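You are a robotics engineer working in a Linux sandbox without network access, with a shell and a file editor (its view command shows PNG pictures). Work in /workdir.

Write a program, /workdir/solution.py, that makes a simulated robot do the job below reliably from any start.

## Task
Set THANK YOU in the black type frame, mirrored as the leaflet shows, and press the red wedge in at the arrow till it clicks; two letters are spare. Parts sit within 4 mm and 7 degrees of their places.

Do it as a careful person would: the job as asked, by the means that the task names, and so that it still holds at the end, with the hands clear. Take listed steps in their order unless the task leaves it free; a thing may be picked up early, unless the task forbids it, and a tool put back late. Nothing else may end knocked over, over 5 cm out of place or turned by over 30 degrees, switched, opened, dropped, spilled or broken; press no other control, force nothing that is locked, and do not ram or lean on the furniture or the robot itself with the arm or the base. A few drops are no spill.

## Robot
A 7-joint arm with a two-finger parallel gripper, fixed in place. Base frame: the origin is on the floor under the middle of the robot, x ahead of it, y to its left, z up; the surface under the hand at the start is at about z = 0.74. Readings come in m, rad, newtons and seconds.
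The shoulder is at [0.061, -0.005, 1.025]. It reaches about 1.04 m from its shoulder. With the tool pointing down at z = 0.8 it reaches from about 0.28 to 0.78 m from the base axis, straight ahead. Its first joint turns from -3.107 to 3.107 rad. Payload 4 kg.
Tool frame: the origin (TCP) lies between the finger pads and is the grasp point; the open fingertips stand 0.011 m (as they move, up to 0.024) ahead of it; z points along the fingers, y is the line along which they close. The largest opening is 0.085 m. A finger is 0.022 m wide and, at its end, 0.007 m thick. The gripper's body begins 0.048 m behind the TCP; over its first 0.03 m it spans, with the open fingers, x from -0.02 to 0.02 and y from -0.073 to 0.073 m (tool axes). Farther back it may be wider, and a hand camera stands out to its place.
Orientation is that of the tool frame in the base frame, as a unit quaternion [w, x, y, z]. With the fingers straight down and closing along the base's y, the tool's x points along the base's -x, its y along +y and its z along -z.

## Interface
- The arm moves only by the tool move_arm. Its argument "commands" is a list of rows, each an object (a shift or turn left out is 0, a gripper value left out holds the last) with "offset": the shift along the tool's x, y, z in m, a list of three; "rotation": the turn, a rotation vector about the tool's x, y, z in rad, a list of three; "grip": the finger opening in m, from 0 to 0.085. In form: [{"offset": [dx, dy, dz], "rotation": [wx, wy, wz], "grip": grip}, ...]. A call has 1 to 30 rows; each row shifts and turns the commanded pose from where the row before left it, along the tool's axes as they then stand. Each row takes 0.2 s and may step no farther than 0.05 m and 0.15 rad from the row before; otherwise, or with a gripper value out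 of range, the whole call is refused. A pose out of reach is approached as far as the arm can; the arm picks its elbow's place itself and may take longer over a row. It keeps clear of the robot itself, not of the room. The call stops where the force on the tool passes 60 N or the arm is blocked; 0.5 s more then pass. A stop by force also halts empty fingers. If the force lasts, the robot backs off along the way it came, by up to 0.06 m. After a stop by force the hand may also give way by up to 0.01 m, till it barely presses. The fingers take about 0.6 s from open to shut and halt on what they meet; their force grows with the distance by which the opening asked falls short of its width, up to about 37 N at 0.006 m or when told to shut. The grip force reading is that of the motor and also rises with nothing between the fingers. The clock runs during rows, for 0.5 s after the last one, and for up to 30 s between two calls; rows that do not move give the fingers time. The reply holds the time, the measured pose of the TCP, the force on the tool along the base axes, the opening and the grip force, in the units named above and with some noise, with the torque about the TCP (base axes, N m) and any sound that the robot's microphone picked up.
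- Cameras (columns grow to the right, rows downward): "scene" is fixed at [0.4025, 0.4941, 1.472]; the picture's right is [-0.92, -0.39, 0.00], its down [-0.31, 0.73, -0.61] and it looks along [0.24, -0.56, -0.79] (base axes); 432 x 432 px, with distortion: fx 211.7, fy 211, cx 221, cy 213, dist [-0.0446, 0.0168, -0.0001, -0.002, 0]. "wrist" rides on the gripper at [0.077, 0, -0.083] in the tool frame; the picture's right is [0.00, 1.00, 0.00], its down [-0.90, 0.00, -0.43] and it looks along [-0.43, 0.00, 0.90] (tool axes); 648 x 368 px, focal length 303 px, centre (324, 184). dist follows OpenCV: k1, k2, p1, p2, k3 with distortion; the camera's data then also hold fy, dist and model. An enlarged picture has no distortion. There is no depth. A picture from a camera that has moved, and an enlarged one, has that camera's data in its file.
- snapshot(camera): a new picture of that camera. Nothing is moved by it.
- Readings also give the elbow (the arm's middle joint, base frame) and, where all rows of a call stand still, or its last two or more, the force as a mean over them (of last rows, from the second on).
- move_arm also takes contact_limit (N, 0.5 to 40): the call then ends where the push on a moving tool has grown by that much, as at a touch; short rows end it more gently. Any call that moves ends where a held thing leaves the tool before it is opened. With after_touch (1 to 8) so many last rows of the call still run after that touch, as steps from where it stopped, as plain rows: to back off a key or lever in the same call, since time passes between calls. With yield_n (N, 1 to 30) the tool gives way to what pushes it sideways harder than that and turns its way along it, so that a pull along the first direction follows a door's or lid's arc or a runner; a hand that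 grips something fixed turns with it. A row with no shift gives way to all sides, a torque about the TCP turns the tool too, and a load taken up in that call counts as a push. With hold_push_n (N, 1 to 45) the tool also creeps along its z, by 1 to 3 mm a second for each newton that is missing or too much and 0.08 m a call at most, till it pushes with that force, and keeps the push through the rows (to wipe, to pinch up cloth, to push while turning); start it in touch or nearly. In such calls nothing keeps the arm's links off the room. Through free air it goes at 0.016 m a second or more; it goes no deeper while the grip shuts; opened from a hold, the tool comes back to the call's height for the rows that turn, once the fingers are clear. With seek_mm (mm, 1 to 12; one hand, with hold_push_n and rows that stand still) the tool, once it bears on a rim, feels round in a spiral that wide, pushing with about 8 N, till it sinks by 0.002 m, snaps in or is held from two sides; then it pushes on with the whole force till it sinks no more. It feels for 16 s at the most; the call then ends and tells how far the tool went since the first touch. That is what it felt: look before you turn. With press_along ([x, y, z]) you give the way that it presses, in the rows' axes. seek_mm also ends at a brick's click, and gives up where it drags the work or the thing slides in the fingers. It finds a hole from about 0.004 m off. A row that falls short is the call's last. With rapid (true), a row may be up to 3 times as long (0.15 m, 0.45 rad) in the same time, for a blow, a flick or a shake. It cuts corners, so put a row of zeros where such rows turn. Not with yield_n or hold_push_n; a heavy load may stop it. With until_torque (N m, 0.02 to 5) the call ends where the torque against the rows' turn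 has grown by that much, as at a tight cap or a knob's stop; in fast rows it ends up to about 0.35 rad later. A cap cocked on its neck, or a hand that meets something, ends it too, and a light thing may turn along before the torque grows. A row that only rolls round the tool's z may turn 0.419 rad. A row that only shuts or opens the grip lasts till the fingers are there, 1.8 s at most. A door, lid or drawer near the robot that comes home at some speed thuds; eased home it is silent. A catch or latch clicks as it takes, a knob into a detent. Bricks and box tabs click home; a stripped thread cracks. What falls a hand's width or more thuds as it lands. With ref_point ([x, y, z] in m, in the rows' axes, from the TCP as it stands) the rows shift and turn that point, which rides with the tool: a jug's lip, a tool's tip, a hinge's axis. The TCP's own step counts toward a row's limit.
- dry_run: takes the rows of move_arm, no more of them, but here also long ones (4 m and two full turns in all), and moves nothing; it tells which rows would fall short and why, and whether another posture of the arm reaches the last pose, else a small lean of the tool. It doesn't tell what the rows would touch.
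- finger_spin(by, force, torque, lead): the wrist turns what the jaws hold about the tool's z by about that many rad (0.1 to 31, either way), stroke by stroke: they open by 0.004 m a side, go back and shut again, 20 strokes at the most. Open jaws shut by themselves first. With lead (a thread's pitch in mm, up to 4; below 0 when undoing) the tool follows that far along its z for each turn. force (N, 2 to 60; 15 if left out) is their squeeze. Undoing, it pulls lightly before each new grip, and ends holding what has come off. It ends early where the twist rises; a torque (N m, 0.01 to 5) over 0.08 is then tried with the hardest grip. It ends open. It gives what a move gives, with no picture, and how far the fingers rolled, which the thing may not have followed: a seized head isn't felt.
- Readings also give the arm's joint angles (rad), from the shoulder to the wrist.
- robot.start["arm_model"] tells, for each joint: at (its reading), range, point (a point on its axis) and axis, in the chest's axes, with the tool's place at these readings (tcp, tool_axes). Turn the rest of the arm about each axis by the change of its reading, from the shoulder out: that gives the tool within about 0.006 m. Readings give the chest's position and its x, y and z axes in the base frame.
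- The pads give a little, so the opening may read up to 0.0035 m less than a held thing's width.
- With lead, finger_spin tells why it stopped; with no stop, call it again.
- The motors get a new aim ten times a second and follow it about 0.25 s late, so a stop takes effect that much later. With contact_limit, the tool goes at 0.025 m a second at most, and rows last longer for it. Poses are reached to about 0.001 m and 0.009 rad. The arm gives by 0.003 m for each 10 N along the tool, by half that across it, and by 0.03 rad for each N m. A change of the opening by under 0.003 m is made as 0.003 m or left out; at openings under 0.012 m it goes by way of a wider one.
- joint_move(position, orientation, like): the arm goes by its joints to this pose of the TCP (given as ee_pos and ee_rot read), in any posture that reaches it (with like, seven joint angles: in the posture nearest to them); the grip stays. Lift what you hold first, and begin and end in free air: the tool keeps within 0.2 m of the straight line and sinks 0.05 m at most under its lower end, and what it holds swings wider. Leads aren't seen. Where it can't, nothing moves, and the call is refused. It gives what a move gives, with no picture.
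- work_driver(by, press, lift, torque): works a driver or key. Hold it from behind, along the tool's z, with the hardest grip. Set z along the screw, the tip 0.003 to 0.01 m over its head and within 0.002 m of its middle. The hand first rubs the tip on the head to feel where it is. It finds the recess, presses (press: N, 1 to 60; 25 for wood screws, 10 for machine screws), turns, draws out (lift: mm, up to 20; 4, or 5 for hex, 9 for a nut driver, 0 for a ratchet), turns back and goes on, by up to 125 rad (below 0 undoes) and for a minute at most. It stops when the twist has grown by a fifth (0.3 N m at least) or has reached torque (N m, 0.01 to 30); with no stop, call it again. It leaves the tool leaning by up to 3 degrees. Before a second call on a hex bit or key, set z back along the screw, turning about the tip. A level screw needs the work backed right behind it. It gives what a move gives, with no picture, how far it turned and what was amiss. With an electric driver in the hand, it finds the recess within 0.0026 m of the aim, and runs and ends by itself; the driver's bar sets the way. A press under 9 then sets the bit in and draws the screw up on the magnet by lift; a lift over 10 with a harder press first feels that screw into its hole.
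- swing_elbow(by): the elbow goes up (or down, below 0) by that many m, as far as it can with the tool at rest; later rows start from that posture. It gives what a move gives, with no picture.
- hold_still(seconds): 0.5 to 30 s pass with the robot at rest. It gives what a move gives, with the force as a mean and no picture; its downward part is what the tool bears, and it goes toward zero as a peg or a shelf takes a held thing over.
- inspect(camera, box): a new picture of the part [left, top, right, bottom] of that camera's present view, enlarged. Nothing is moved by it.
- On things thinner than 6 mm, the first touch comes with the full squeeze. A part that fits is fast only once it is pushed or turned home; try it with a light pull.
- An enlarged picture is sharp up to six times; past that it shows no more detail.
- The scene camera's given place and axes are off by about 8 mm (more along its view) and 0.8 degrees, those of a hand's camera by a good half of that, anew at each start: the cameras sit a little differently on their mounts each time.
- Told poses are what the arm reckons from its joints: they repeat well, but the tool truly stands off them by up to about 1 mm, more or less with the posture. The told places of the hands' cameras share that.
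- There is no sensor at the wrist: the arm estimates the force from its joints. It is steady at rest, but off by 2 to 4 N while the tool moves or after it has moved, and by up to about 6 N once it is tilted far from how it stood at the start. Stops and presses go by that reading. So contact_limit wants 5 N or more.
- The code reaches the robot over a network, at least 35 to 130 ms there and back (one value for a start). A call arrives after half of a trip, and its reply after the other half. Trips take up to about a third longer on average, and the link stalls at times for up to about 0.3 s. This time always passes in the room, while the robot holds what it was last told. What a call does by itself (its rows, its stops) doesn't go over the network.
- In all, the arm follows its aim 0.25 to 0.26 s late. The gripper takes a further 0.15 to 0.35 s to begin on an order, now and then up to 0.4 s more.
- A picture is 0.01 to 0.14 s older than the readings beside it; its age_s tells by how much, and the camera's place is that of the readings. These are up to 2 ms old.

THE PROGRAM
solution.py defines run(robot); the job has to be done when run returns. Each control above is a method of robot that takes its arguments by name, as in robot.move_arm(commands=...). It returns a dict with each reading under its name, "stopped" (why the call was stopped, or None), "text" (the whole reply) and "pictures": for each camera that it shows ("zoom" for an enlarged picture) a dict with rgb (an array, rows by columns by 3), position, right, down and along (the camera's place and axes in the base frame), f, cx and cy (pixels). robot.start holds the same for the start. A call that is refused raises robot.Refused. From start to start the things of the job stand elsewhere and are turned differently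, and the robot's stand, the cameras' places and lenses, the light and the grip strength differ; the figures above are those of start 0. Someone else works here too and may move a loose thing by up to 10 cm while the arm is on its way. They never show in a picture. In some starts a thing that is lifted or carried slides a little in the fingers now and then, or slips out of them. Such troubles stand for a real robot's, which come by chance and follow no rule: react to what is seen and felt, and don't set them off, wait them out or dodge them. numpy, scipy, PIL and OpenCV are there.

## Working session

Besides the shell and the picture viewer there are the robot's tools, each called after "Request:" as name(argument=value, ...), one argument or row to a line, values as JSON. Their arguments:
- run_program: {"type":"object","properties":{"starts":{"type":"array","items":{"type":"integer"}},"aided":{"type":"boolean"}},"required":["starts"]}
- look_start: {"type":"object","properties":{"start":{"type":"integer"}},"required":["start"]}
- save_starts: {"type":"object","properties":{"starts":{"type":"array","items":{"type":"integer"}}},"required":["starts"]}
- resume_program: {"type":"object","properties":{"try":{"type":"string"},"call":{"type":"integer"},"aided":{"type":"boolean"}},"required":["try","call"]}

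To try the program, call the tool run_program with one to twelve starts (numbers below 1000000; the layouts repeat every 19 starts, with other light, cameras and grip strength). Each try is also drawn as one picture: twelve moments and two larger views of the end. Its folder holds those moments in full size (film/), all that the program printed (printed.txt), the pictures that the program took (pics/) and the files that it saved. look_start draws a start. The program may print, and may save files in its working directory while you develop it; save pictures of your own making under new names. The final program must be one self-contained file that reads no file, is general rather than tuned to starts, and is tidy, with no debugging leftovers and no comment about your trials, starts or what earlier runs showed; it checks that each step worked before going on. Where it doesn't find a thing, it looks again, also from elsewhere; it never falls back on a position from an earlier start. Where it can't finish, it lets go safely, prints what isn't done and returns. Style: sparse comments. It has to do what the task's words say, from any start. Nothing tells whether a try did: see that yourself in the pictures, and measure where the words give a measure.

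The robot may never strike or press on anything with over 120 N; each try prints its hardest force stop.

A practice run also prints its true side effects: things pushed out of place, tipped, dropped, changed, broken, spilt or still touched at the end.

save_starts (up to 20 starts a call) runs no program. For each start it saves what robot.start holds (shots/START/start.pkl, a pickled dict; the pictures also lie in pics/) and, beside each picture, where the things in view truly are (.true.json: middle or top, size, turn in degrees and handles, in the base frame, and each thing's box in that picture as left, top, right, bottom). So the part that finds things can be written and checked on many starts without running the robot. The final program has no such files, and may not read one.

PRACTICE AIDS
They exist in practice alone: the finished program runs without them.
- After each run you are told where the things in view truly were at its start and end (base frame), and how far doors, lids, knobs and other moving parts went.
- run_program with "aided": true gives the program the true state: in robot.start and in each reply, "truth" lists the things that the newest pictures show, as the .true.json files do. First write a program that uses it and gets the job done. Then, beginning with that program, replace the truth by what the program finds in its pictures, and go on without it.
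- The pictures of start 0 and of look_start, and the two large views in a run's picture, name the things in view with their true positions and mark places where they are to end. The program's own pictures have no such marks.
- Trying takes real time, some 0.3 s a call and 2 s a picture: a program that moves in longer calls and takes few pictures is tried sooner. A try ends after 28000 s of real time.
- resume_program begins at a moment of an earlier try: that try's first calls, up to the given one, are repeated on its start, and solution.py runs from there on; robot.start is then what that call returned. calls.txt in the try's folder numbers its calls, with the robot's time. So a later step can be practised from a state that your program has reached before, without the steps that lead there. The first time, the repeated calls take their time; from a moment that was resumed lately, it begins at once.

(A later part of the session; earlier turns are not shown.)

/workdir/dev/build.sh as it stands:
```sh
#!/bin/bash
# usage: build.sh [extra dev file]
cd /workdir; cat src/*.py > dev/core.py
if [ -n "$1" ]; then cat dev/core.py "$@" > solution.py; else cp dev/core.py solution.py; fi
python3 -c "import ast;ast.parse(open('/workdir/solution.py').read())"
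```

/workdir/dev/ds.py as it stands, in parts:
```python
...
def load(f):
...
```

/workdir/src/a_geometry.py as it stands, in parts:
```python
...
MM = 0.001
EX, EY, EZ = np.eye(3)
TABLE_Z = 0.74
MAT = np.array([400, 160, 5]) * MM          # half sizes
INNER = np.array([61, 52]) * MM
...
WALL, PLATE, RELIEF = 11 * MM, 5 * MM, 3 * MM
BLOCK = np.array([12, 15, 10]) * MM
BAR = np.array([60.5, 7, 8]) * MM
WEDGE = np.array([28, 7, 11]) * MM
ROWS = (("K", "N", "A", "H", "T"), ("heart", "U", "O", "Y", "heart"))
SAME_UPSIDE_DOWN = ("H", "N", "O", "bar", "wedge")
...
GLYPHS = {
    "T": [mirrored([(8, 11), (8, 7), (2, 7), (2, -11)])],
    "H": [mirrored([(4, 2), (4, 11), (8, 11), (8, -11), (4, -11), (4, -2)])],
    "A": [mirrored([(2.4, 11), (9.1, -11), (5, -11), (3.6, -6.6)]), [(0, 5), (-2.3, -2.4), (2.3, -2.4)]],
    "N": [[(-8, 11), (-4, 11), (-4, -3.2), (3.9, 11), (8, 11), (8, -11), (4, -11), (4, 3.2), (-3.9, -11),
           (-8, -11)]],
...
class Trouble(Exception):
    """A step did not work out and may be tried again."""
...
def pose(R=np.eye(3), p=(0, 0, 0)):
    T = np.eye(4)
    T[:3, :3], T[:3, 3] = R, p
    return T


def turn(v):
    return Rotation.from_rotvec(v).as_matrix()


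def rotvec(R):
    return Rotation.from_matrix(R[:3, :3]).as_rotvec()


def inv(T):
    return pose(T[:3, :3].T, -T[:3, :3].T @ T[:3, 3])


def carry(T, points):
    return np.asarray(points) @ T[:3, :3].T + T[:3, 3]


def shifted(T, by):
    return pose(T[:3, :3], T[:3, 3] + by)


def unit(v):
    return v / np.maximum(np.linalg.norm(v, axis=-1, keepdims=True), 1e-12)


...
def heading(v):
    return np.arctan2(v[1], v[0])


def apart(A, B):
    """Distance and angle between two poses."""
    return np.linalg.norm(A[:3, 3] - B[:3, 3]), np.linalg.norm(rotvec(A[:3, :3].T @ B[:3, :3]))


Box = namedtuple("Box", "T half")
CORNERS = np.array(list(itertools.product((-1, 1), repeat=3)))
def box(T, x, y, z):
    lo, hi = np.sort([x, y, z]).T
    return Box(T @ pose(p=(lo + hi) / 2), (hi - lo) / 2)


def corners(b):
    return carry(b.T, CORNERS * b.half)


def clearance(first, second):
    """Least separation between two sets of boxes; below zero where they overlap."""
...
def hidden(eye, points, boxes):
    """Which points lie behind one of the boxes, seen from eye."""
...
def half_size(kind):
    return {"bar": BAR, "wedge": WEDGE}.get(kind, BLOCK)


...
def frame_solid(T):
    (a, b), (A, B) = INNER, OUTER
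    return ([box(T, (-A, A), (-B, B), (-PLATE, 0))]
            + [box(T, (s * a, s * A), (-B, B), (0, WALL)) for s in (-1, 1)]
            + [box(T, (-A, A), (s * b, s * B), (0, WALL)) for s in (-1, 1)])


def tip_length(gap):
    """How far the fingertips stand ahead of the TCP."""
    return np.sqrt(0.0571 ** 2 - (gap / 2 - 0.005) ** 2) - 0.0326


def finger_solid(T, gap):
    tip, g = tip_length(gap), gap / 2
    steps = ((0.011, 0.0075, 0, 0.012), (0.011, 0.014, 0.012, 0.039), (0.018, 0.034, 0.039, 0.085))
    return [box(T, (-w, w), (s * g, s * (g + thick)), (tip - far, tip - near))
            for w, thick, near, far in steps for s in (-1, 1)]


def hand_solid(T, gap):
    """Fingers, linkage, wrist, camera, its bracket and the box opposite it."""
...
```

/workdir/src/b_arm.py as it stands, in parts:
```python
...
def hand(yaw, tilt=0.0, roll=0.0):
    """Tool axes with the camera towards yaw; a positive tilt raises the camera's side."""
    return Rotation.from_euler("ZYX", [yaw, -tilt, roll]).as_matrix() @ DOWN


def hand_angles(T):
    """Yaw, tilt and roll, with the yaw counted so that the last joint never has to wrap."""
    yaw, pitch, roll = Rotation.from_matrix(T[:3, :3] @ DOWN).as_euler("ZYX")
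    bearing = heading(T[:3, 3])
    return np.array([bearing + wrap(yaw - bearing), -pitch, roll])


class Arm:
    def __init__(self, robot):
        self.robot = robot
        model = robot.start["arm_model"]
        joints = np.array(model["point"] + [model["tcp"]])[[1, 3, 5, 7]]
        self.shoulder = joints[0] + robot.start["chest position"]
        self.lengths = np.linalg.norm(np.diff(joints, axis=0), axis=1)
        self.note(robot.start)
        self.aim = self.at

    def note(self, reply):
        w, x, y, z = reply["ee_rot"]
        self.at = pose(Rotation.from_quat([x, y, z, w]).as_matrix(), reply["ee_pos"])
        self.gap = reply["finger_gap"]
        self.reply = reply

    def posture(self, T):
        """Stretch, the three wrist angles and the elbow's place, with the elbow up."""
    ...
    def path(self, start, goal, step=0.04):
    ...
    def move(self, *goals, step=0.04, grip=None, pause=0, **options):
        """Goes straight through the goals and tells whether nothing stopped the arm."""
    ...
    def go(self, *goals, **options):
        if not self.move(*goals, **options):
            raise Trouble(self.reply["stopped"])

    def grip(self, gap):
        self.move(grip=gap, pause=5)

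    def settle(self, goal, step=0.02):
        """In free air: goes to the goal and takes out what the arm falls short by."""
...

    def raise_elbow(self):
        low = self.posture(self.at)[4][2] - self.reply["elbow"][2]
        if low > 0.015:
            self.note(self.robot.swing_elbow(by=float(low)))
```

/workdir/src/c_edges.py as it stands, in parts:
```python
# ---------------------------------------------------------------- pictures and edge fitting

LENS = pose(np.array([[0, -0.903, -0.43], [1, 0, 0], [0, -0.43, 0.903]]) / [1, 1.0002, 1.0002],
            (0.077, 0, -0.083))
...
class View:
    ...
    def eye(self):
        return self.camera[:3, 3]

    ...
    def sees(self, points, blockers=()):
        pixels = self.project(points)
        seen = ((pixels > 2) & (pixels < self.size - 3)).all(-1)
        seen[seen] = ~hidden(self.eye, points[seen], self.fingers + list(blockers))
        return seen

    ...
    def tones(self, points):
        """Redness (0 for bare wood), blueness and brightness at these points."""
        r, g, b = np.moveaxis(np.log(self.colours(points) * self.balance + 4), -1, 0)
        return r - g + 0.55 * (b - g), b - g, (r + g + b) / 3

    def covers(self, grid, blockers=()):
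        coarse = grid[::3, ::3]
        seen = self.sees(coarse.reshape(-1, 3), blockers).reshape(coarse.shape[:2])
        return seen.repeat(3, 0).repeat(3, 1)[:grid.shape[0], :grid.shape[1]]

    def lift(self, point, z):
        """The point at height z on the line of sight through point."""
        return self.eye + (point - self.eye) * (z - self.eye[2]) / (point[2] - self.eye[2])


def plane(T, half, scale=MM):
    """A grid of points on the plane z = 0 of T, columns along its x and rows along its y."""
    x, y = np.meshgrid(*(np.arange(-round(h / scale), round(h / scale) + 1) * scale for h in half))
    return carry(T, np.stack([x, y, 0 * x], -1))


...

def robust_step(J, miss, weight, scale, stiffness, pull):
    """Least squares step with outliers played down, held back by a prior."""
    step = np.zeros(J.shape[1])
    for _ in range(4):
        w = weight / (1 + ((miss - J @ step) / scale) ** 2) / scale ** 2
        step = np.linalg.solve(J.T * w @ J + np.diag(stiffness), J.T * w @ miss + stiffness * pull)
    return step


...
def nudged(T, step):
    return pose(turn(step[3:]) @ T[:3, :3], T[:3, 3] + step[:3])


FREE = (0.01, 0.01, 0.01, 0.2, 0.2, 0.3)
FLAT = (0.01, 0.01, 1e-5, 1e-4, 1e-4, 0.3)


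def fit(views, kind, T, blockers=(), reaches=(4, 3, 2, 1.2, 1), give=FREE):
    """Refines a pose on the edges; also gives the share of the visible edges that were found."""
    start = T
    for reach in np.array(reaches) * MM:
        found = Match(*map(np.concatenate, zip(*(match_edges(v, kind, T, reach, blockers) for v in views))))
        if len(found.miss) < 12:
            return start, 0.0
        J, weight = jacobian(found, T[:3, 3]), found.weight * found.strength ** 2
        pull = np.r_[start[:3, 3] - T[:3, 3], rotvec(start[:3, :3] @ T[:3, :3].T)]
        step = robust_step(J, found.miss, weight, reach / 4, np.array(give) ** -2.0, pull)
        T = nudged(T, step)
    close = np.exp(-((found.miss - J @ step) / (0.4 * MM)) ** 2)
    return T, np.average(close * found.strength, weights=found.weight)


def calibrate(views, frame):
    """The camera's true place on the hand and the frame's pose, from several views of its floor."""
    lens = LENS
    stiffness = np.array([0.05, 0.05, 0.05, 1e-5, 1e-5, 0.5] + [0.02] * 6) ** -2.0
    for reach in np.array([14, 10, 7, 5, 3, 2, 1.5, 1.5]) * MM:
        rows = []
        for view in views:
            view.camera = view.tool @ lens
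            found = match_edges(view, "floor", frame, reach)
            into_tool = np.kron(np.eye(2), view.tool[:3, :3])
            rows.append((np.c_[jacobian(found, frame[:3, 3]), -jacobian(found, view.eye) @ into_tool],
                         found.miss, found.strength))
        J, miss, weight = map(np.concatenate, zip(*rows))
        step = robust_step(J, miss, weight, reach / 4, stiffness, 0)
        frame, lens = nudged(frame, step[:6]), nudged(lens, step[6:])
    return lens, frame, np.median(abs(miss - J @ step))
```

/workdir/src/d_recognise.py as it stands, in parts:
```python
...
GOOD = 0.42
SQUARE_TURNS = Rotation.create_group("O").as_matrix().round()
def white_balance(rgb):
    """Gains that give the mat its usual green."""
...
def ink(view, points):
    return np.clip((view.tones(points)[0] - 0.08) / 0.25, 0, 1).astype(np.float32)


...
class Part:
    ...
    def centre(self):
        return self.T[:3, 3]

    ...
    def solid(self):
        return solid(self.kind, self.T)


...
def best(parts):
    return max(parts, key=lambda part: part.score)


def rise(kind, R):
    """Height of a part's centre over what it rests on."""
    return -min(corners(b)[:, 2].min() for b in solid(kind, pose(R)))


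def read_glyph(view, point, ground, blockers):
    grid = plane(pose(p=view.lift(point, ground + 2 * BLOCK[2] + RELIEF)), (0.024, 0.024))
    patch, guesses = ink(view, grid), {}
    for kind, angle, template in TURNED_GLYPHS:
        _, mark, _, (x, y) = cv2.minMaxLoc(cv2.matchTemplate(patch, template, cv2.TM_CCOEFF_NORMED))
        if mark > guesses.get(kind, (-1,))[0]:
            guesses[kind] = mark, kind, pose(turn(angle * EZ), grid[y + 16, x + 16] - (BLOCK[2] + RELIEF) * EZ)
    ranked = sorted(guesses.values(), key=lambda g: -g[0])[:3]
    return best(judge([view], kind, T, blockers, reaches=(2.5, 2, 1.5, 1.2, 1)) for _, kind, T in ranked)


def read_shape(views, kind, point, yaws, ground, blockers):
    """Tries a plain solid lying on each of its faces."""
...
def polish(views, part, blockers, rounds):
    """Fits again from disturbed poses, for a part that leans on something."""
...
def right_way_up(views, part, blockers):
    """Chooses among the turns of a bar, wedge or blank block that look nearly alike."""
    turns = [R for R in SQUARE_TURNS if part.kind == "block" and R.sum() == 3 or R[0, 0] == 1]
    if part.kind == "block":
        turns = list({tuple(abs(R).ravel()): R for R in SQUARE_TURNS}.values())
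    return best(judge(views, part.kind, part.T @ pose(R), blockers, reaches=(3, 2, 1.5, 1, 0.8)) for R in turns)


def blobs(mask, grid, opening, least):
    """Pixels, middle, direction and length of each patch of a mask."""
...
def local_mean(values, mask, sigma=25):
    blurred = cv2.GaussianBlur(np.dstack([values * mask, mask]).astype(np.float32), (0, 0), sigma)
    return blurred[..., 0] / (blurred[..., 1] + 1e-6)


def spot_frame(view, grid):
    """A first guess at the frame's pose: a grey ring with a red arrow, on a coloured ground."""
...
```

```bash
cd /workdir; python3 - <<'EOF'
s=open('src/c_edges.py').read()
s=s.replace('''        step = np.linalg.solve(J.T * w @ J + np.diag(stiffness), J.T * w @ miss + stiffness * pull)''','''        step = np.linalg.solve(J.T * w @ J + stiffness, J.T * w @ miss + stiffness @ pull)''')
s=s.replace('''FLAT = (0.01, 0.01, 1e-5, 1e-4, 1e-4, 0.3)
''','''FLAT = (0.01, 0.01, 1e-5, 1e-4, 1e-4, 0.3)
PINCHED = (0.01, 3e-4, 0.01, 5e-4, 0.3, 5e-4)
''')
s=s.replace('''give=FREE):
    """Refines a pose on the edges; also gives the share of the visible edges that were found."""
    start = T
''','''give=FREE, axes=np.eye(3)):
    """Refines a pose on the edges; also gives the share of the visible edges that were found."""
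    start, axes = T, np.kron(np.eye(2), axes)
    stiffness = axes / np.square(give) @ axes.T
''')
s=s.replace("np.array(give) ** -2.0, pull)","stiffness, pull)")
s=s.replace("stiffness = np.array([0.05, 0.05, 0.05, 1e-5, 1e-5, 0.5] + [0.02] * 6) ** -2.0","stiffness = np.diag(np.array([0.05, 0.05, 0.05, 1e-5, 1e-5, 0.5] + [0.02] * 6) ** -2.0)")
s=s.replace("stiffness, 0)","stiffness, np.zeros(12))")
open('src/c_edges.py','w').write(s)
s=open('src/d_recognise.py').read()
s=s.replace('''    turns = [R for R in SQUARE_TURNS if part.kind == "block" and R.sum() == 3 or R[0, 0] == 1]
    if part.kind == "block":
        turns = list({tuple(abs(R).ravel()): R for R in SQUARE_TURNS}.values())
''','''    turns = [R for R in SQUARE_TURNS if R[0, 0] == 1]
    if part.kind == "block":
        turns = {tuple(abs(R).ravel()): R for R in SQUARE_TURNS}.values()
''')
s=s.replace('''def read_glyph(view''','''def top_side(R):
    """The axis of a part that points up the most, in its own frame."""
    k = abs(R[2, :3]).argmax()
    return np.eye(3)[k] * np.sign(R[2, k])


def levelled(R, top):
    """R, turned the least so that its axis top points straight up."""
    return Rotation.align_vectors([EZ], [R[:3, :3] @ top])[0].as_matrix() @ R[:3, :3]


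def read_glyph(view''')
open('src/d_recognise.py','w').write(s)
EOF
cat > src/e_bench.py <<'EOF'
# ---------------------------------------------------------------- the bench: what lies where

class Bench:
    def __init__(self, robot):
        self.robot, self.arm = robot, Arm(robot)
        self.lens, self.balance, self.biases = LENS, np.ones(3), []
        self.frame = None
        self.mat = pose(turn(-np.pi / 2 * EZ), (0.6, 0, TABLE_Z + 2 * MAT[2]))
        self.leaflet = []
        self.parts, self.suspects = [], []
        self.load = None        # the held part's kind and its pose in the tool frame

    @property
    def level(self):
        return self.mat[2, 3]

    def loose(self, kind):
        return [part for part in self.parts if part.kind == kind and part.slot is None]

    def things(self, but=None):
        boxes = [b for part in self.parts if part is not but for b in part.solid]
        return boxes + self.leaflet + ([] if self.frame is None else frame_solid(self.frame))

    def furniture(self):
        x, y, z = MAT
        return [box(self.mat, (-x, x), (-y, y), (-2 * z, 0)), box(self.mat, (-1, 1), (-1, 1), (-0.2, -2 * z))]

    def ground(self, point):
        if self.frame is not None and (abs(carry(inv(self.frame), point)[:2]) < INNER).all():
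            return self.frame[2, 3]
        return self.level - (0 if (abs(carry(inv(self.mat), point)[:2]) < MAT[:2]).all() else 2 * MAT[2])

    def moving_solid(self, T):
        boxes = hand_solid(T, self.arm.gap)
        return boxes + (solid(self.load[0], T @ self.load[1]) if self.load else [])

    def above(self, T, boxes, direction=EZ):
        """T, moved until the boxes that ride with it clear everything that lies on the mat."""
        low = min(corners(b)[:, 2].min() for b in boxes)
        return shifted(T, direction / direction[2] * max(0, self.level + 0.04 - low))

    def travel(self, goal, grip=None):
        arm = self.arm
        start = arm.aim
        obstacles = self.things() + [box(self.mat, (-1, 1), (-1, 1), (-0.2, 0.029))]
        bearing = (heading(start[:3, 3]) + heading(goal[:3, 3])) / 2
        routes = [[goal]]
        for z in max(start[2, 3], goal[2, 3]) + np.array([0.02, 0.08]):
            routes.append([shifted(T, (z - T[2, 3]) * EZ) for T in (start, goal)] + [goal])
        for radius, upright in itertools.product((0.6, 0.52), (False, True)):
            hub = radius * np.array([np.cos(bearing), np.sin(bearing), 0]) + (self.level + 0.17) * EZ
            yaws = [hand_angles(T)[0] - heading(T[:3, 3]) + bearing for T in (start, goal)]
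            axes = [hand(yaw, *(hand_angles(T)[1:] * (not upright))) for yaw, T in zip(yaws, (start, goal))]
            routes.append([pose(R, hub) for R in axes] + [goal])

        def fault(route):
            poses = [T for a, b in zip([start] + route, route) for T in arm.path(a, b)]
            room = min(clearance(self.moving_solid(T), obstacles) for T in poses)
            return max(0, 5 * MM - room) / MM + max(0, max(map(arm.strain, poses)) - 1.1)

        faults = []
        for route in routes:
            faults.append(fault(route))
            if faults[-1] == 0:
                break
        if min(faults) > 5:
            raise Trouble("no free way")
        arm.go(*routes[int(np.argmin(faults))], grip=grip, pause=1)
        arm.raise_elbow()
        if apart(arm.at, goal)[0] > 0.006 or apart(arm.at, goal)[1] > 0.04:
            arm.repose(goal)

    # ------------------------------------------------------------ looking

    def snap(self, target=None, zoom=1):
        if zoom == 1:
            picture = self.robot.snapshot(camera="wrist")["pictures"]["wrist"]
        else:
            known = self.robot.start["pictures"]["wrist"]
            size = np.array(known["rgb"].shape[1::-1])
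            x, y, z = carry(inv(self.arm.at @ self.lens), target)
            half = size / 2 / zoom
            middle = np.clip(np.array([x, y]) / z * known["f"] + (known["cx"], known["cy"]), half, size - half)
            picture = self.robot.inspect(camera="wrist", box=[*(middle - half).tolist(), *(middle + half).tolist()])
            picture = picture["pictures"]["zoom"]
        axes = Rotation.from_matrix(np.array([picture[k] for k in ("right", "down", "along")]).T)
        told = pose(axes.as_matrix(), picture["position"]) @ inv(LENS)
        self.biases.append(np.r_[(self.arm.at - told)[:3, 3], rotvec(self.arm.at @ inv(told))])
        return picture, told, self.arm.gap

    def develop(self, picture, told, gap):
        """A view placed in the same coordinates as the arm's own readings."""
        return View(picture, nudged(told, np.mean(self.biases[:12], axis=0)), self.lens, gap, self.balance)

    def view(self, target=None, zoom=1):
        return self.develop(*self.snap(target, zoom))

    def aimed(self, target, distance, R):
        return pose(R, target - R @ (self.lens[:3, 3] + self.lens[:3, 2] * distance))

    def face(self, target, distance, direction=-EZ):
        """Takes the camera to where it sees the target as nearly along direction as the arm can."""
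        arm, options = self.arm, []
        for yaw, tilt, d in itertools.product(np.arange(-8, 9) * 0.3, np.arange(-3, 8) * 0.15,
                                              (distance, distance + 0.05)):
            T = self.aimed(target, d, hand(heading(target) + yaw, tilt))
            off = np.arccos(np.clip((T @ self.lens)[:3, 2] @ unit(direction), -1, 1))
            turning = abs(hand_angles(T) - hand_angles(arm.aim)).sum()
            options.append((off + 0.05 * turning + 4 * (d - distance), T))
        obstacles = self.things() + [box(self.mat, (-1, 1), (-1, 1), (-0.2, 0.029))]
        for _, T in sorted(options, key=lambda option: option[0]):
            if (arm.strain(T) < 0.75 and clearance(hand_solid(T, 0.085), obstacles) > 0.012
                    and not hidden((T @ self.lens)[:3, 3], target[None], self.leaflet)[0]):
                return self.travel(T, grip=0.085)
        raise Trouble("no place to look from")

    def find_frame(self):
        places = [(0.58, y) for y in (0, -0.22, 0.22)] + [(0.5, y) for y in (0.35, 0, -0.35)]
        for x, y in places if self.frame is None else [self.frame[:2, 3]] + places:
            target = np.array([x, y, self.level])
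            self.face(target, 0.32)
            view = self.view()
            view.balance = self.balance = white_balance(view.rgb)
            guess = spot_frame(view, plane(pose(p=target + (PLATE + WALL) * EZ), (0.24, 0.36), 2 * MM))
            if guess is not None:
                return guess, view
        raise Trouble("the frame is not to be seen")

    def calibrate(self):
        guess, _ = self.find_frame()
        bearing, shots = heading(guess[:3, 3]), []
        for yaw, tilt, distance, aside in ((-1.57, 0, 0.2, 0), (-1.57, 0.7, 0.21, 0), (0, 0.1, 0.25, 0.11),
                                           (0, 0.1, 0.25, -0.11), (1.57, 0.7, 0.21, 0), (1.57, 0, 0.2, 0)):
            self.travel(self.aimed(guess[:3, 3] + aside * EY, distance, hand(bearing + yaw, tilt)))
            shots.append(self.snap())
        lens, frame, miss = calibrate([self.develop(*shot) for shot in shots], guess)
        if miss > 0.25 * MM:
            raise Trouble("the views of the frame disagree")
        self.lens, self.frame = lens, frame
        self.mat = pose(self.mat[:3, :3], frame[:3, 3] - PLATE * EZ)
        self.leaflet = [self.leaflet_solid(self.mat @ pose(p=(0, MAT[1], 0)), 0.3)]

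    def leaflet_solid(self, foot, half_width):
        leaning = foot @ pose(turn(-0.45 * EX), (0, 0, -2 * MAT[2]))
        return box(leaning, (-half_width, half_width), (0, 0.2), (0, 0.32))

    def map_bench(self, views):
        """Measures the mat and the foot of the leaflet behind it."""
        grid = plane(self.mat, (0.6, 0.35))
        green = np.any([(v.tones(grid)[0] < -0.35) & v.covers(grid) for v in views], axis=0)
        pixels = max(blobs(green, grid, 7, 1000), key=lambda blob: blob[0].sum())[0]
        middle, (w, h), angle = cv2.minAreaRect(grid[pixels][:, :2].astype(np.float32))
        yaw = np.radians(angle) + (np.pi / 2 if h > w else 0)
        self.mat = pose(turn((yaw % np.pi - np.pi) * EZ), (*middle, self.level))
        behind = self.mat @ pose(p=(0, MAT[1] + 0.035, -2 * MAT[2]))
        grid, feet = plane(behind, (0.32, 0.035)), []
        for view in views:
            red, blue, _ = view.tones(grid)
            paper = cv2.erode(((abs(red) < 0.15) & (blue > -0.08)).astype(np.uint8), np.ones((3, 9))) > 0
            rows = paper.argmax(0)
            feet += [grid[rows[c], c] for c in np.flatnonzero(view.covers(grid).all(0) & (rows > 2))]
        if len(feet) > 200:
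            x, y, _ = carry(inv(behind), feet).T
            line = np.array([0, np.median(y)])
            for width in (0.008, 0.004, 0.002):
                near = abs(y - np.polyval(line, x)) < width
                line = np.polyfit(x[near], y[near], 1)
            middle = np.percentile(x[near], [1, 99]).mean()
            foot = behind @ pose(turn(line[0] * EZ), (middle, np.polyval(line, middle) - 2 * MM, 2 * MAT[2]))
            self.leaflet = [self.leaflet_solid(foot, 0.22)]

    def survey(self, attempt):
        direction = [-EZ, EX / 2 - EZ, EY / 2 - EZ, -EY / 2 - EZ][attempt % 4]
        views, shift = [], 0.05 * (attempt % 2)
        for x, y in ((-0.3, 0.08), (0, 0.08), (0.3, 0.08), (0.3, -0.15), (0, -0.15), (-0.3, -0.15)):
            self.face(carry(self.mat, (x * (1 + 4 * shift), y - shift, 0)), 0.3, direction)
            views.append(self.view())
        if attempt == 0:
            self.map_bench(views)
        self.suspects = []
        for view in views:
            self.observe(view)

    def rested(self, views, part, blockers):
        """The same part, set flat on what is under it if the pictures agree with that."""
        R = levelled(part.T, top_side(part.T))
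        z = self.ground(part.centre) + rise(part.kind, R)
        if abs(z - part.centre[2]) > (0.012 if len(views) == 1 else 0.002):
            return part
        flat = judge(views, part.kind, pose(R, views[-1].lift(part.centre, z)), blockers, reaches=(2, 1.2, 1),
                     give=FLAT)
        tilt = apart(pose(R), pose(part.T[:3, :3]))[1]
        agrees = flat.score > 0.8 * part.score if len(views) == 1 else tilt < 0.04
        return flat if agrees else part

    def observe(self, view):
        """Brings the list of loose parts up to date with one picture."""
        for part in [part for part in self.parts if part.slot is None]:
            others = self.things(part)
            if view.sees(corners(part.solid[0]), others)[CORNERS @ part.T[2, :3] > 0].all():
                again = judge([view], part.kind, part.T, others)
                if again.score < 0.3:
                    self.parts.remove(part)
        self.suspects = [s for s in self.suspects if not view.sees(s[1][None], self.things())[0]]
        grid = plane(self.mat, (0.53, 0.32))
        red, blue, bright = view.tones(grid)

        def unexplained():
            known = [Box(T, half + 2.5 * MM) for part in self.parts for T, half in part.solid]
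            return view.covers(grid, known + self.leaflet + frame_solid(self.frame)[1:] * 0 + self.arrow())

        for pixels, middle, yaw, length in list(blobs((red > 0.13) & unexplained(), grid, 3, 50)):
            ground, blockers, shade = self.ground(view.lift(middle, self.level + 0.015)), self.things(), np.median(red[pixels])
            if shade > 0.55 and pixels.sum() > 450:
                part = read_shape([view], "wedge", middle, [yaw], ground, blockers)
            elif length > 0.11:
                part = read_shape([view], "bar", middle, [yaw], ground, blockers)
            elif length < 0.045:
                part = read_glyph(view, middle, ground, blockers)
            else:
                continue
            whole = view.sees(corners(part.solid[0])).mean() > 0.7
            taken = any(np.linalg.norm(other.centre - part.centre) < 0.012 for other in self.parts)
            if part.score > GOOD and whole and not taken:
                self.parts.append(self.rested([view], part, blockers))
        free = unexplained() & view.covers(grid, [Box(T, half + 3 * MM) for T, half in frame_solid(self.frame)[1:]])
        border = (abs(carry(inv(self.mat), grid)[..., :2]) - MAT[:2]).max(-1)
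        table = free & (border > 0.008)
        warmth, odd = red - 1.55 * blue, np.zeros_like(table)
        for _ in range(2):
            contrast = (warmth - local_mean(warmth, table & ~odd) + 0.3 * (local_mean(bright, table & ~odd) - bright))
            odd = table & (contrast > 0.09)
        odd |= free & (border < -0.003) & (red > -0.3) & ((blue < -0.15) | (red > 0.13))
        for pixels, middle, _, length in blobs(odd, grid, 11, 200):
            point = view.lift(middle, self.ground(middle) + 0.012)
            if length < 0.16 and all(np.linalg.norm(point - s[1]) > 0.03 for s in self.suspects):
                on_table = table[pixels].mean() > 0.5
                self.suspects.append((np.median(contrast[pixels]) if on_table else 1, point))
        self.suspects.sort(key=lambda suspect: suspect[0])

    def arrow(self):
        return [box(self.frame, (-0.013, 0.013), (-0.071, -0.051), (WALL - MM, WALL))]

    def nearest(self, point, within):
        near = [part for part in self.parts if part.slot is None and np.linalg.norm(part.centre - point) < within]
        return min(near, key=lambda part: np.linalg.norm(part.centre - point), default=None)

    def examine(self, point, kind=None):
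        """A close look at what lies at a point. Gives the part there, if any, and the views of it."""
        zoom = 2.2 if kind in GLYPHS else 1.5
        self.face(point, 0.21)
        views = [self.view(point, zoom)]
        self.observe(views[0])
        part = self.nearest(point, 0.025)
        if part is not None and part.kind in GLYPHS and part.score > 0.6:
            return part, views
        along = EX if part is None else part.T[:3, 0]
        along = unit(along * (1, 1, 0) + 1e-3 * EX)
        for side in (1, -1):
            self.face(point, 0.2, side * along + np.cross(EZ, along) / 4 - 1.3 * EZ)
            views.append(self.view(point, zoom))
        if part is not None:
            self.parts.remove(part)
        blockers, ground = self.things(), self.ground(point)
        if part is None:
            tries = [read_glyph(views[0], point, ground, blockers)]
            tries += [read_shape(views, k, point, np.arange(8) * np.pi / 8, ground, blockers)
                      for k in ("block", "bar", "wedge")]
        else:
            tries = [part]
        part = best(polish(views, judge(views, p.kind, p.T, blockers), blockers, 25) for p in tries)
        if part.kind not in GLYPHS:
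            part = right_way_up(views, part, blockers)
        if part.score < GOOD or self.nearest(part.centre, 0.012):
            return None, views
        if part.kind == "block":
            part = self.inked_side(views, part, blockers)
        part = self.rested(views, part, blockers)
        self.parts.append(part)
        return part, views

    def inked_side(self, views, part, blockers):
        """Turns a blank block's pose so that its z points to the side with the letter."""
        choices = []
        for T in (part.T, part.T @ pose(turn(np.pi * EX))):
            face = T @ pose(p=(BLOCK[2] + RELIEF / 2) * EZ)
            seen_from = list(views)
            if abs(T[2, 2]) < 0.6:
                self.face(face[:3, 3], 0.2, -T[:3, 2] - 0.8 * EZ)
                seen_from.append(self.view(face[:3, 3], 2.2))
            square, view = max(((unit(v.eye - face[:3, 3]) @ T[:3, 2], v) for v in seen_from), key=lambda s: s[0])
            choices.append((ink(view, plane(face, (0.008, 0.011))).mean() if square > 0.25 else 0.15, T))
        part = Part("block", max(choices, key=lambda choice: choice[0])[1], part.score)
        if part.T[2, 2] > 0.6:
            read = read_glyph(views[0], part.centre + 0.012 * EZ, part.centre[2] - BLOCK[2], blockers)
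            return polish(views, judge(views, read.kind, read.T, blockers), blockers, 25)
        return part

    def find(self, kind):
        """A loose part of this kind, or a block whose letter does not show, seen from close by."""
        surveys = 0
        for _ in range(40):
            known = self.loose(kind) or (self.loose("block") if kind in GLYPHS else [])
            if known:
                expected = min(known, key=lambda part: self.arm.strain(pose(hand(0), part.centre)))
                self.parts.remove(expected)
                part, views = self.examine(expected.centre, expected.kind)
                if part is not None and (part.kind == kind or part.kind == "block" and kind in GLYPHS):
                    return part, views
                if not self.loose(kind):
                    self.face(expected.centre, 0.3)
                    self.observe(self.view())
            elif self.suspects:
                self.examine(self.suspects.pop()[1])
            elif surveys < 4:
                surveys += 1
                self.survey(surveys)
            else:
                break
        raise LookupError(f"{kind} is not to be found")

    def track_frame(self, view):
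        """Follows the frame, which is loose on the mat; tells how far it has moved."""
        held = solid(self.load[0], view.tool @ self.load[1]) if self.load else []
        blockers = [b for part in self.parts for b in part.solid] + held
        frame, found = fit([view], "frame", self.frame, blockers, give=FLAT)
        if found < 0.5:
            guess, view = self.find_frame()
            frame, found = fit([view], "frame", guess, reaches=(6, 4, 3, 2, 1.2), give=FLAT)
        change, moved = frame @ inv(self.frame), apart(frame, self.frame)[0]
        for part in self.parts:
            if part.slot is not None:
                part.T = change @ part.T
        self.frame = frame
        return moved


EOF
cat > src/f_handling.py <<'EOF'
# ---------------------------------------------------------------- taking, turning over and putting down

PAD = 11 * MM       # half the width of a finger
DEPTH = {"bar": 6.5 * MM, "wedge": 8 * MM}
Grasp = namedtuple("Grasp", "cost T width opening up top")


def turns_needed(kind, top):
    """Quarter turns that a part with this side up still needs; a bar is too long to roll directly."""
    if kind == "bar":
        return int(abs(top) @ (1, 2, 0))
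    return int(1 - top[2])


class Handler(Bench):
    def grasps(self, part, purpose):
        """Free and reachable grasps, the best first: to 'set' in the frame, 'turn' over or 'move'."""
        R, half, found = part.T[:3, :3], half_size(part.kind), []
        obstacles = self.things(part) + self.furniture()
        tilts = {"set": [0], "turn": [-0.65, -0.785, 0.785, 0.92], "move": np.arange(-6, 7) * 0.15}[purpose]
        for axis, sign, tilt in itertools.product(range(3), (1, -1), tilts):
            if half[axis] > 0.035 or abs(R[2, axis]) > 0.72:
                continue
            top = top_side(R * (np.arange(3) != axis))
            y, up = sign * R[:, axis], R @ top
            x = np.cross(up, y)
            axes, height = np.c_[x, y, -up] @ turn(tilt * EY), half @ abs(top)
            tip, new_top = top * max(2.5 * MM + PAD * abs(np.sin(tilt)) - height, -3 * MM), top
            if purpose == "set":
                if axis != 1 or turns_needed(part.kind, top):
                    continue
                tip = top * (height - DEPTH.get(part.kind, 6.5 * MM))
            elif purpose == "turn":
                new_top = (-np.sign(tilt) * x @ R).round()
                if turns_needed(part.kind, new_top) >= turns_needed(part.kind, top):
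                    continue
                tip = tip + new_top * max(2.5 * MM + PAD * np.cos(tilt) - half @ abs(new_top), -3 * MM)
            width = 2 * half[axis]
            for raised, spare in itertools.product(np.arange(0, 16, 3) * MM, (11 * MM, 5 * MM)):
                T = pose(axes, carry(part.T, tip) + raised * up - tip_length(width) * axes[:, 2])
                hover = self.above(T, hand_solid(T, width) + part.solid, up)
                strain = max(self.arm.strain(T), self.arm.strain(hover))
                if strain > 1 or tip @ top + raised - PAD * abs(np.sin(tilt)) > height - 3 * MM:
                    break
                swept = [b for t in (0, 0.25, 0.6, 1) for b in hand_solid(T + t * (hover - T), width + spare)]
                room = min(clearance(swept, obstacles), clearance(hand_solid(T, width)[:2], obstacles))
                if room > 1.2 * MM and clearance(swept, self.leaflet) > 5 * MM:
                    cost = (strain ** 2 + 0.5 * abs(tilt) * (purpose == "move") + raised / 0.01 + 0.3 * (spare < 0.01)
                            + 0.04 * abs(hand_angles(T) - hand_angles(self.arm.aim)).sum() - 60 * min(room, 0.005))
                    found.append(Grasp(cost, T, width, width + spare, up, new_top))
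                    break
        return sorted(found, key=lambda grasp: grasp.cost)

    def next_grasps(self, part):
        return self.grasps(part, "turn" if turns_needed(part.kind, top_side(part.T)) else "set")

    def free_place(self, kind, held, top, gap, near, but=None):
        """Where on the mat to put a held part down, with that side up and ready for its next step."""
        obstacles = self.things(but) + [Box(pose(p=s[1]), np.full(3, 0.02)) for s in self.suspects if s[0] == 1]
        base = levelled(np.eye(3), top) if top[2] > -1 else turn(np.pi * EX)
        options = []
        for x, y, yaw in itertools.product(np.arange(-11, 12) * 0.03, np.arange(-5, 4) * 0.025,
                                           np.arange(12) * np.pi / 6):
            T = self.mat @ pose(turn(yaw * EZ) @ base, (x, y, rise(kind, base)))
            reach = abs(np.linalg.norm(T[:2, 3]) - 0.56)
            options.append((3 * reach + np.linalg.norm(T[:3, 3] - near) + 0.15 * abs((T @ inv(held))[:2, 2] @ unit(T[:2, 3])), T))
        options.sort(key=lambda option: option[0])
        for room, ease in ((0.025, 0.5), (0.012, 0.9)):
            for _, T in options:
                boxes, tool = solid(kind, T), T @ inv(held)
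                if ((abs(carry(inv(self.mat), corners(boxes[0]))[:, :2]) < MAT[:2] - 0.012).all()
                        and self.arm.strain(tool) < ease and clearance(boxes, obstacles) > room
                        and clearance(hand_solid(tool, gap), obstacles) > room / 3
                        and clearance(hand_solid(tool, gap)[2:], self.furniture()) > 3 * MM):
                    after, kept = Part(kind, T), self.parts
                    self.parts = [part for part in kept if part is not but]
                    ready = any(self.arm.strain(g.T) < ease and g.opening - g.width > 0.01
                                for g in self.next_grasps(after))
                    self.parts = kept
                    if ready:
                        return T
        return None

    def holding(self, width):
        return abs(self.arm.gap - width) < 3.2 * MM and self.arm.reply["grasp_force"] > 6

    def take(self, part, views, grasp):
        arm = self.arm
        hover = self.above(grasp.T, hand_solid(grasp.T, grasp.width), grasp.up)
        self.travel(hover, grip=grasp.opening)
        view, blockers = self.view(part.centre, 1.4 if part.kind == "bar" else 2.5), self.things(part)
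        both = views + [view]
        now = self.rested(both, judge(both, part.kind, part.T, blockers, reaches=(3, 2, 1.2, 1)), blockers)
        alone = judge([view], part.kind, now.T, blockers, reaches=(1,))
        if alone.score < 0.3 or apart(now.T, part.T)[0] > 0.006:
            raise Trouble(f"{part.kind} is no longer where it was")
        T = now.T @ inv(part.T) @ grasp.T
        part.T = now.T
        arm.settle(shifted(T, grasp.up * 0.016))
        arm.go(T, step=0.005, contact_limit=8)
        if apart(arm.at, T)[0] > 2 * MM:
            raise Trouble(f"the fingers do not get down round {part.kind}")
        arm.grip(max(0, grasp.width - 0.01))
        if not self.holding(grasp.width):
            raise Trouble(f"the fingers missed {part.kind}")
        held = inv(arm.at) @ part.T
        k = abs(held[1, :3]).argmax()
        square = Rotation.align_vectors([EY * np.sign(held[1, k])], [held[:3, k]])[0].as_matrix()
        self.load = part.kind, pose(square @ held[:3, :3], held[:3, 3] * (1, 0, 1))
        self.parts.remove(part)
        arm.go(self.above(arm.aim, self.moving_solid(arm.aim), grasp.up), step=0.015)

    def check_load(self):
        """Measures how the part sits in the fingers."""
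        kind, held = self.load
        if not self.holding(2 * half_size(kind) @ abs(held[1, :3])):
            raise Trouble(f"{kind} has slipped out")
        view = self.view(carry(self.arm.at, held[:3, 3]), 1 if kind == "bar" else 3.2)
        options = dict(give=PINCHED, axes=view.tool[:3, :3])
        seen = judge([view], kind, view.tool @ held, [], reaches=(2, 1.2, 1), **options)
        if seen.score < 0.6:
            for x, z, pitch in itertools.product((-4, 0, 4), (0, 4), (-0.3, 0, 0.3)):
                start = view.tool @ nudged(held, np.array([x * MM, 0, z * MM, 0, pitch, 0]))
                seen = best([seen, judge([view], kind, start, [], **options)])
        if seen.score < 0.3:
            raise Trouble(f"{kind} is not to be seen in the fingers")
        off, angle = apart(inv(view.tool) @ seen.T, held)
        if off > 0.9 * MM or angle > 0.03:
            self.load = kind, inv(view.tool) @ seen.T

    def let_go(self, spare):
        """Opens, rises clear and gives the part, noted where it was left."""
        arm, (kind, held) = self.arm, self.load
        part = Part(kind, arm.at @ held)
        arm.grip(arm.gap + spare)
        self.load = None
        self.parts.append(part)
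        clear = max(0, corners(part.solid[0])[:, 2].max() - self.level - 0.028)
        arm.go(shifted(self.above(arm.aim, self.moving_solid(arm.aim)), clear * EZ), step=0.015, pause=1)
        return part

    def put_down(self, place):
        arm = self.arm
        T = place @ inv(self.load[1])
        self.travel(self.above(T, self.moving_solid(T)))
        self.check_load()
        T = place @ inv(self.load[1])
        arm.settle(shifted(T, 0.03 * EZ))
        arm.go(shifted(T, -0.3 * MM * EZ), step=0.005, contact_limit=7)
        return self.let_go(0.01)

    def prepare(self, part, views):
        """One step towards a part that stands upright and can be taken from straight above."""
        for purpose in ("turn", "move"):
            for grasp in self.grasps(part, purpose)[:4]:
                place = self.free_place(part.kind, inv(grasp.T) @ part.T, grasp.top, grasp.width + 0.01,
                                        part.centre, part)
                if place is not None:
                    self.take(part, views, grasp)
                    return self.put_down(place)
        raise Trouble(f"{part.kind} cannot be taken where it lies")

    def recover(self):
        """After a mishap: leaves the hand empty and clear of everything."""
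        arm = self.arm
        arm.move(pause=2)
        if self.load:
            kind, held = self.load
            if arm.gap > 0.008 and arm.reply["grasp_force"] > 6:
                arm.go(self.above(arm.aim, self.moving_solid(arm.aim)), step=0.01)
                place = self.free_place(kind, held, top_side(arm.at @ held), arm.gap + 0.01, arm.at[:3, 3])
                T = arm.aim if place is None else place @ inv(held)
                self.travel(self.above(T, self.moving_solid(T)))
                arm.move(shifted(T, -0.003 * EZ), step=0.005, contact_limit=7)
                self.let_go(0.01)
            else:
                T = arm.at @ held
                self.parts.append(Part(kind, shifted(T, (self.ground(T[:3, 3]) + 0.01 - T[2, 3]) * EZ)))
                self.load = None
        elif arm.reply["grasp_force"] > 6:
            arm.grip(arm.gap + 0.006)
        arm.move(self.above(arm.aim, self.moving_solid(arm.aim)), step=0.01)


EOF
cat > src/g_job.py <<'EOF'
# ---------------------------------------------------------------- the job

Slot = namedtuple("Slot", "kind x y")


def slots():
    """The parts' places in the frame, in the leaflet's order."""
    y, out = INNER[1], []
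    for row in ROWS:
        out += [Slot(kind, (i - 2) * 2 * BLOCK[0], y - BLOCK[1]) for i, kind in enumerate(row)]
        y -= 2 * BLOCK[1]
        out.append(Slot("bar", 0, y - BAR[1]))
        y -= 2 * BAR[1]
    return out + [Slot("wedge", 0, (y - INNER[1]) / 2)]


class Setter(Handler):
    def in_frame(self, part):
        return inv(self.frame) @ part.T

    def misfit(self, part, slot):
        """How far a part is from its place: the shift in the frame's axes, and the angle."""
        T = self.in_frame(part)
        turns = [np.eye(3)] + [turn(np.pi * EZ)] * (slot.kind in SAME_UPSIDE_DOWN)
        turns += [R @ turn(np.pi * EX) for R in turns if slot.kind == "bar"]
        return (T[:3, 3] - (slot.x, slot.y, half_size(slot.kind)[2]),
                min(np.linalg.norm(rotvec(T[:3, :3] @ R)) for R in turns))

    def tool_for(self, x, y, z, pitch=0.0):
        """The tool pose that holds the load at x, y in the frame, z over its floor."""
        kind, held = self.load
        turns = [np.eye(3)] + [turn(np.pi * EZ)] * (kind in SAME_UPSIDE_DOWN)
        if kind == "bar" and held[2, 2] > 0:
            turns = [R @ turn(np.pi * EX) for R in turns]
        poses = [self.frame @ pose(turn(pitch * EY) @ R, (x, y, z + half_size(kind)[2])) @ inv(held) for R in turns]
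        return min(poses, key=lambda T: abs(hand_angles(T)[0] - hand_angles(self.arm.aim)[0]))

    def hover(self, x, y):
        """Brings the load over the frame, and measures both again."""
        for _ in range(3):
            self.travel(self.tool_for(x, y, 0.035))
            self.check_load()
            if self.track_frame(self.view()) < 3 * MM:
                break
        tool = self.tool_for(x, y, 0)
        if tool[2, 2] > -np.cos(0.25) or self.fingers_over_floor(tool) > 2 * half_size(self.load[0])[2] - 2.5 * MM:
            raise Trouble(f"{self.load[0]} has slid too far in the fingers")

    def fingers_over_floor(self, tool):
        return min(corners(b)[:, 2].min() for b in finger_solid(tool, self.arm.gap)[:2]) - self.frame[2, 3]

    def lowest(self, clear):
        """How low the load can go while the fingertips stay above this height."""
        return max(0, clear + 0.8 * MM - self.fingers_over_floor(self.tool_for(0, 0, 0)))

    def lower(self, *goals):
        self.arm.go(*goals, step=0.003, contact_limit=8, pause=1)
        if self.arm.at[2, 3] - goals[-1][2, 3] > 1.3 * MM:
            raise Trouble(f"{self.load[0]} does not go down")

    def insert_block(self, slot):
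        """Lowers a block beside its place, then slides it against its neighbour and the row's back."""
        row = [self.in_frame(p)[0, 3] for p in self.parts if p.slot and p.slot.y == slot.y and p.slot.x < slot.x]
        x = -INNER[0] + (2 * len(row) + 1) * BLOCK[0]
        last, y, lean = len(row) == 4, slot.y, 1.3 * MM
        self.hover(x + 4 * MM, y - 3 * MM)
        z = self.lowest(WALL if slot.y > 0 else 2 * BAR[2])
        slide = WALL + 2.5 * MM if last else z + 1.5 * MM
        self.arm.settle(self.tool_for(x + 4 * MM, y - 3 * MM, 0.027))
        self.lower(self.tool_for(x + 4 * MM, y - 3 * MM, slide))
        self.arm.go(self.tool_for(x - lean, y - 3 * MM, slide), step=0.003)
        if last:
            self.lower(self.tool_for(x - 0.5 * MM, y - 3 * MM, z + 1.5 * MM))
        self.lower(self.tool_for(x - 0.5 * MM, y + 0.7 * MM, z + 1.5 * MM), self.tool_for(x - 0.3 * MM, y + 0.3 * MM, z))
        return self.let_go(0.005)

    def insert_bar(self, slot):
        """Dips one end in and slides it against the side, so that the other end clears."""
        y, pitch = slot.y - 10.5 * MM, -0.06
        self.hover(4 * MM, y)
        z = self.lowest(0 if slot.y > 0 else WALL)
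        self.arm.settle(self.tool_for(4 * MM, y, 0.03, pitch))
        self.lower(self.tool_for(4 * MM, y, WALL - MM, pitch))
        self.arm.go(self.tool_for(-2 * MM, y, WALL - MM, pitch), step=0.002)
        self.arm.go(self.tool_for(-0.8 * MM, y, WALL - MM, pitch))
        self.lower(self.tool_for(-0.5 * MM, y, WALL - 6 * MM, pitch), self.tool_for(0, y, z))
        return self.let_go(0.004)

    def insert_wedge(self, slot):
        self.hover(slot.x, slot.y)
        self.arm.settle(self.tool_for(slot.x, slot.y, 0.02))
        self.arm.move(self.tool_for(slot.x, slot.y, self.lowest(2 * BAR[2])), step=0.003, contact_limit=8)
        return self.let_go(0.005)

    def fingertips(self, x, y, z):
        """The tool pose with the shut fingertips at this point of the frame, their flats facing along y."""
        poses = [self.frame @ pose(hand(yaw), (x, y, z + tip_length(0))) for yaw in (0, np.pi)]
        return min(poses, key=lambda T: abs(hand_angles(T)[0] - hand_angles(self.arm.aim)[0]))

    def push_bar(self, part, slot):
        """Closes the bar up against the row behind it."""
        arm, y = self.arm, self.in_frame(part)[1, 3] - BAR[1] - 7 * MM - 3 * MM
        z = 2.5 * MM if y - 7 * MM > -INNER[1] + 2 * MM else WALL + 1.2 * MM
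        self.travel(self.fingertips(0, y, 0.036), grip=0)
        arm.settle(self.fingertips(0, y, 0.026))
        arm.go(self.fingertips(0, y, z), step=0.004, contact_limit=8)
        arm.go(self.fingertips(0, slot.y - BAR[1] - 7 * MM + 2.5 * MM, z), step=0.002, pause=1)
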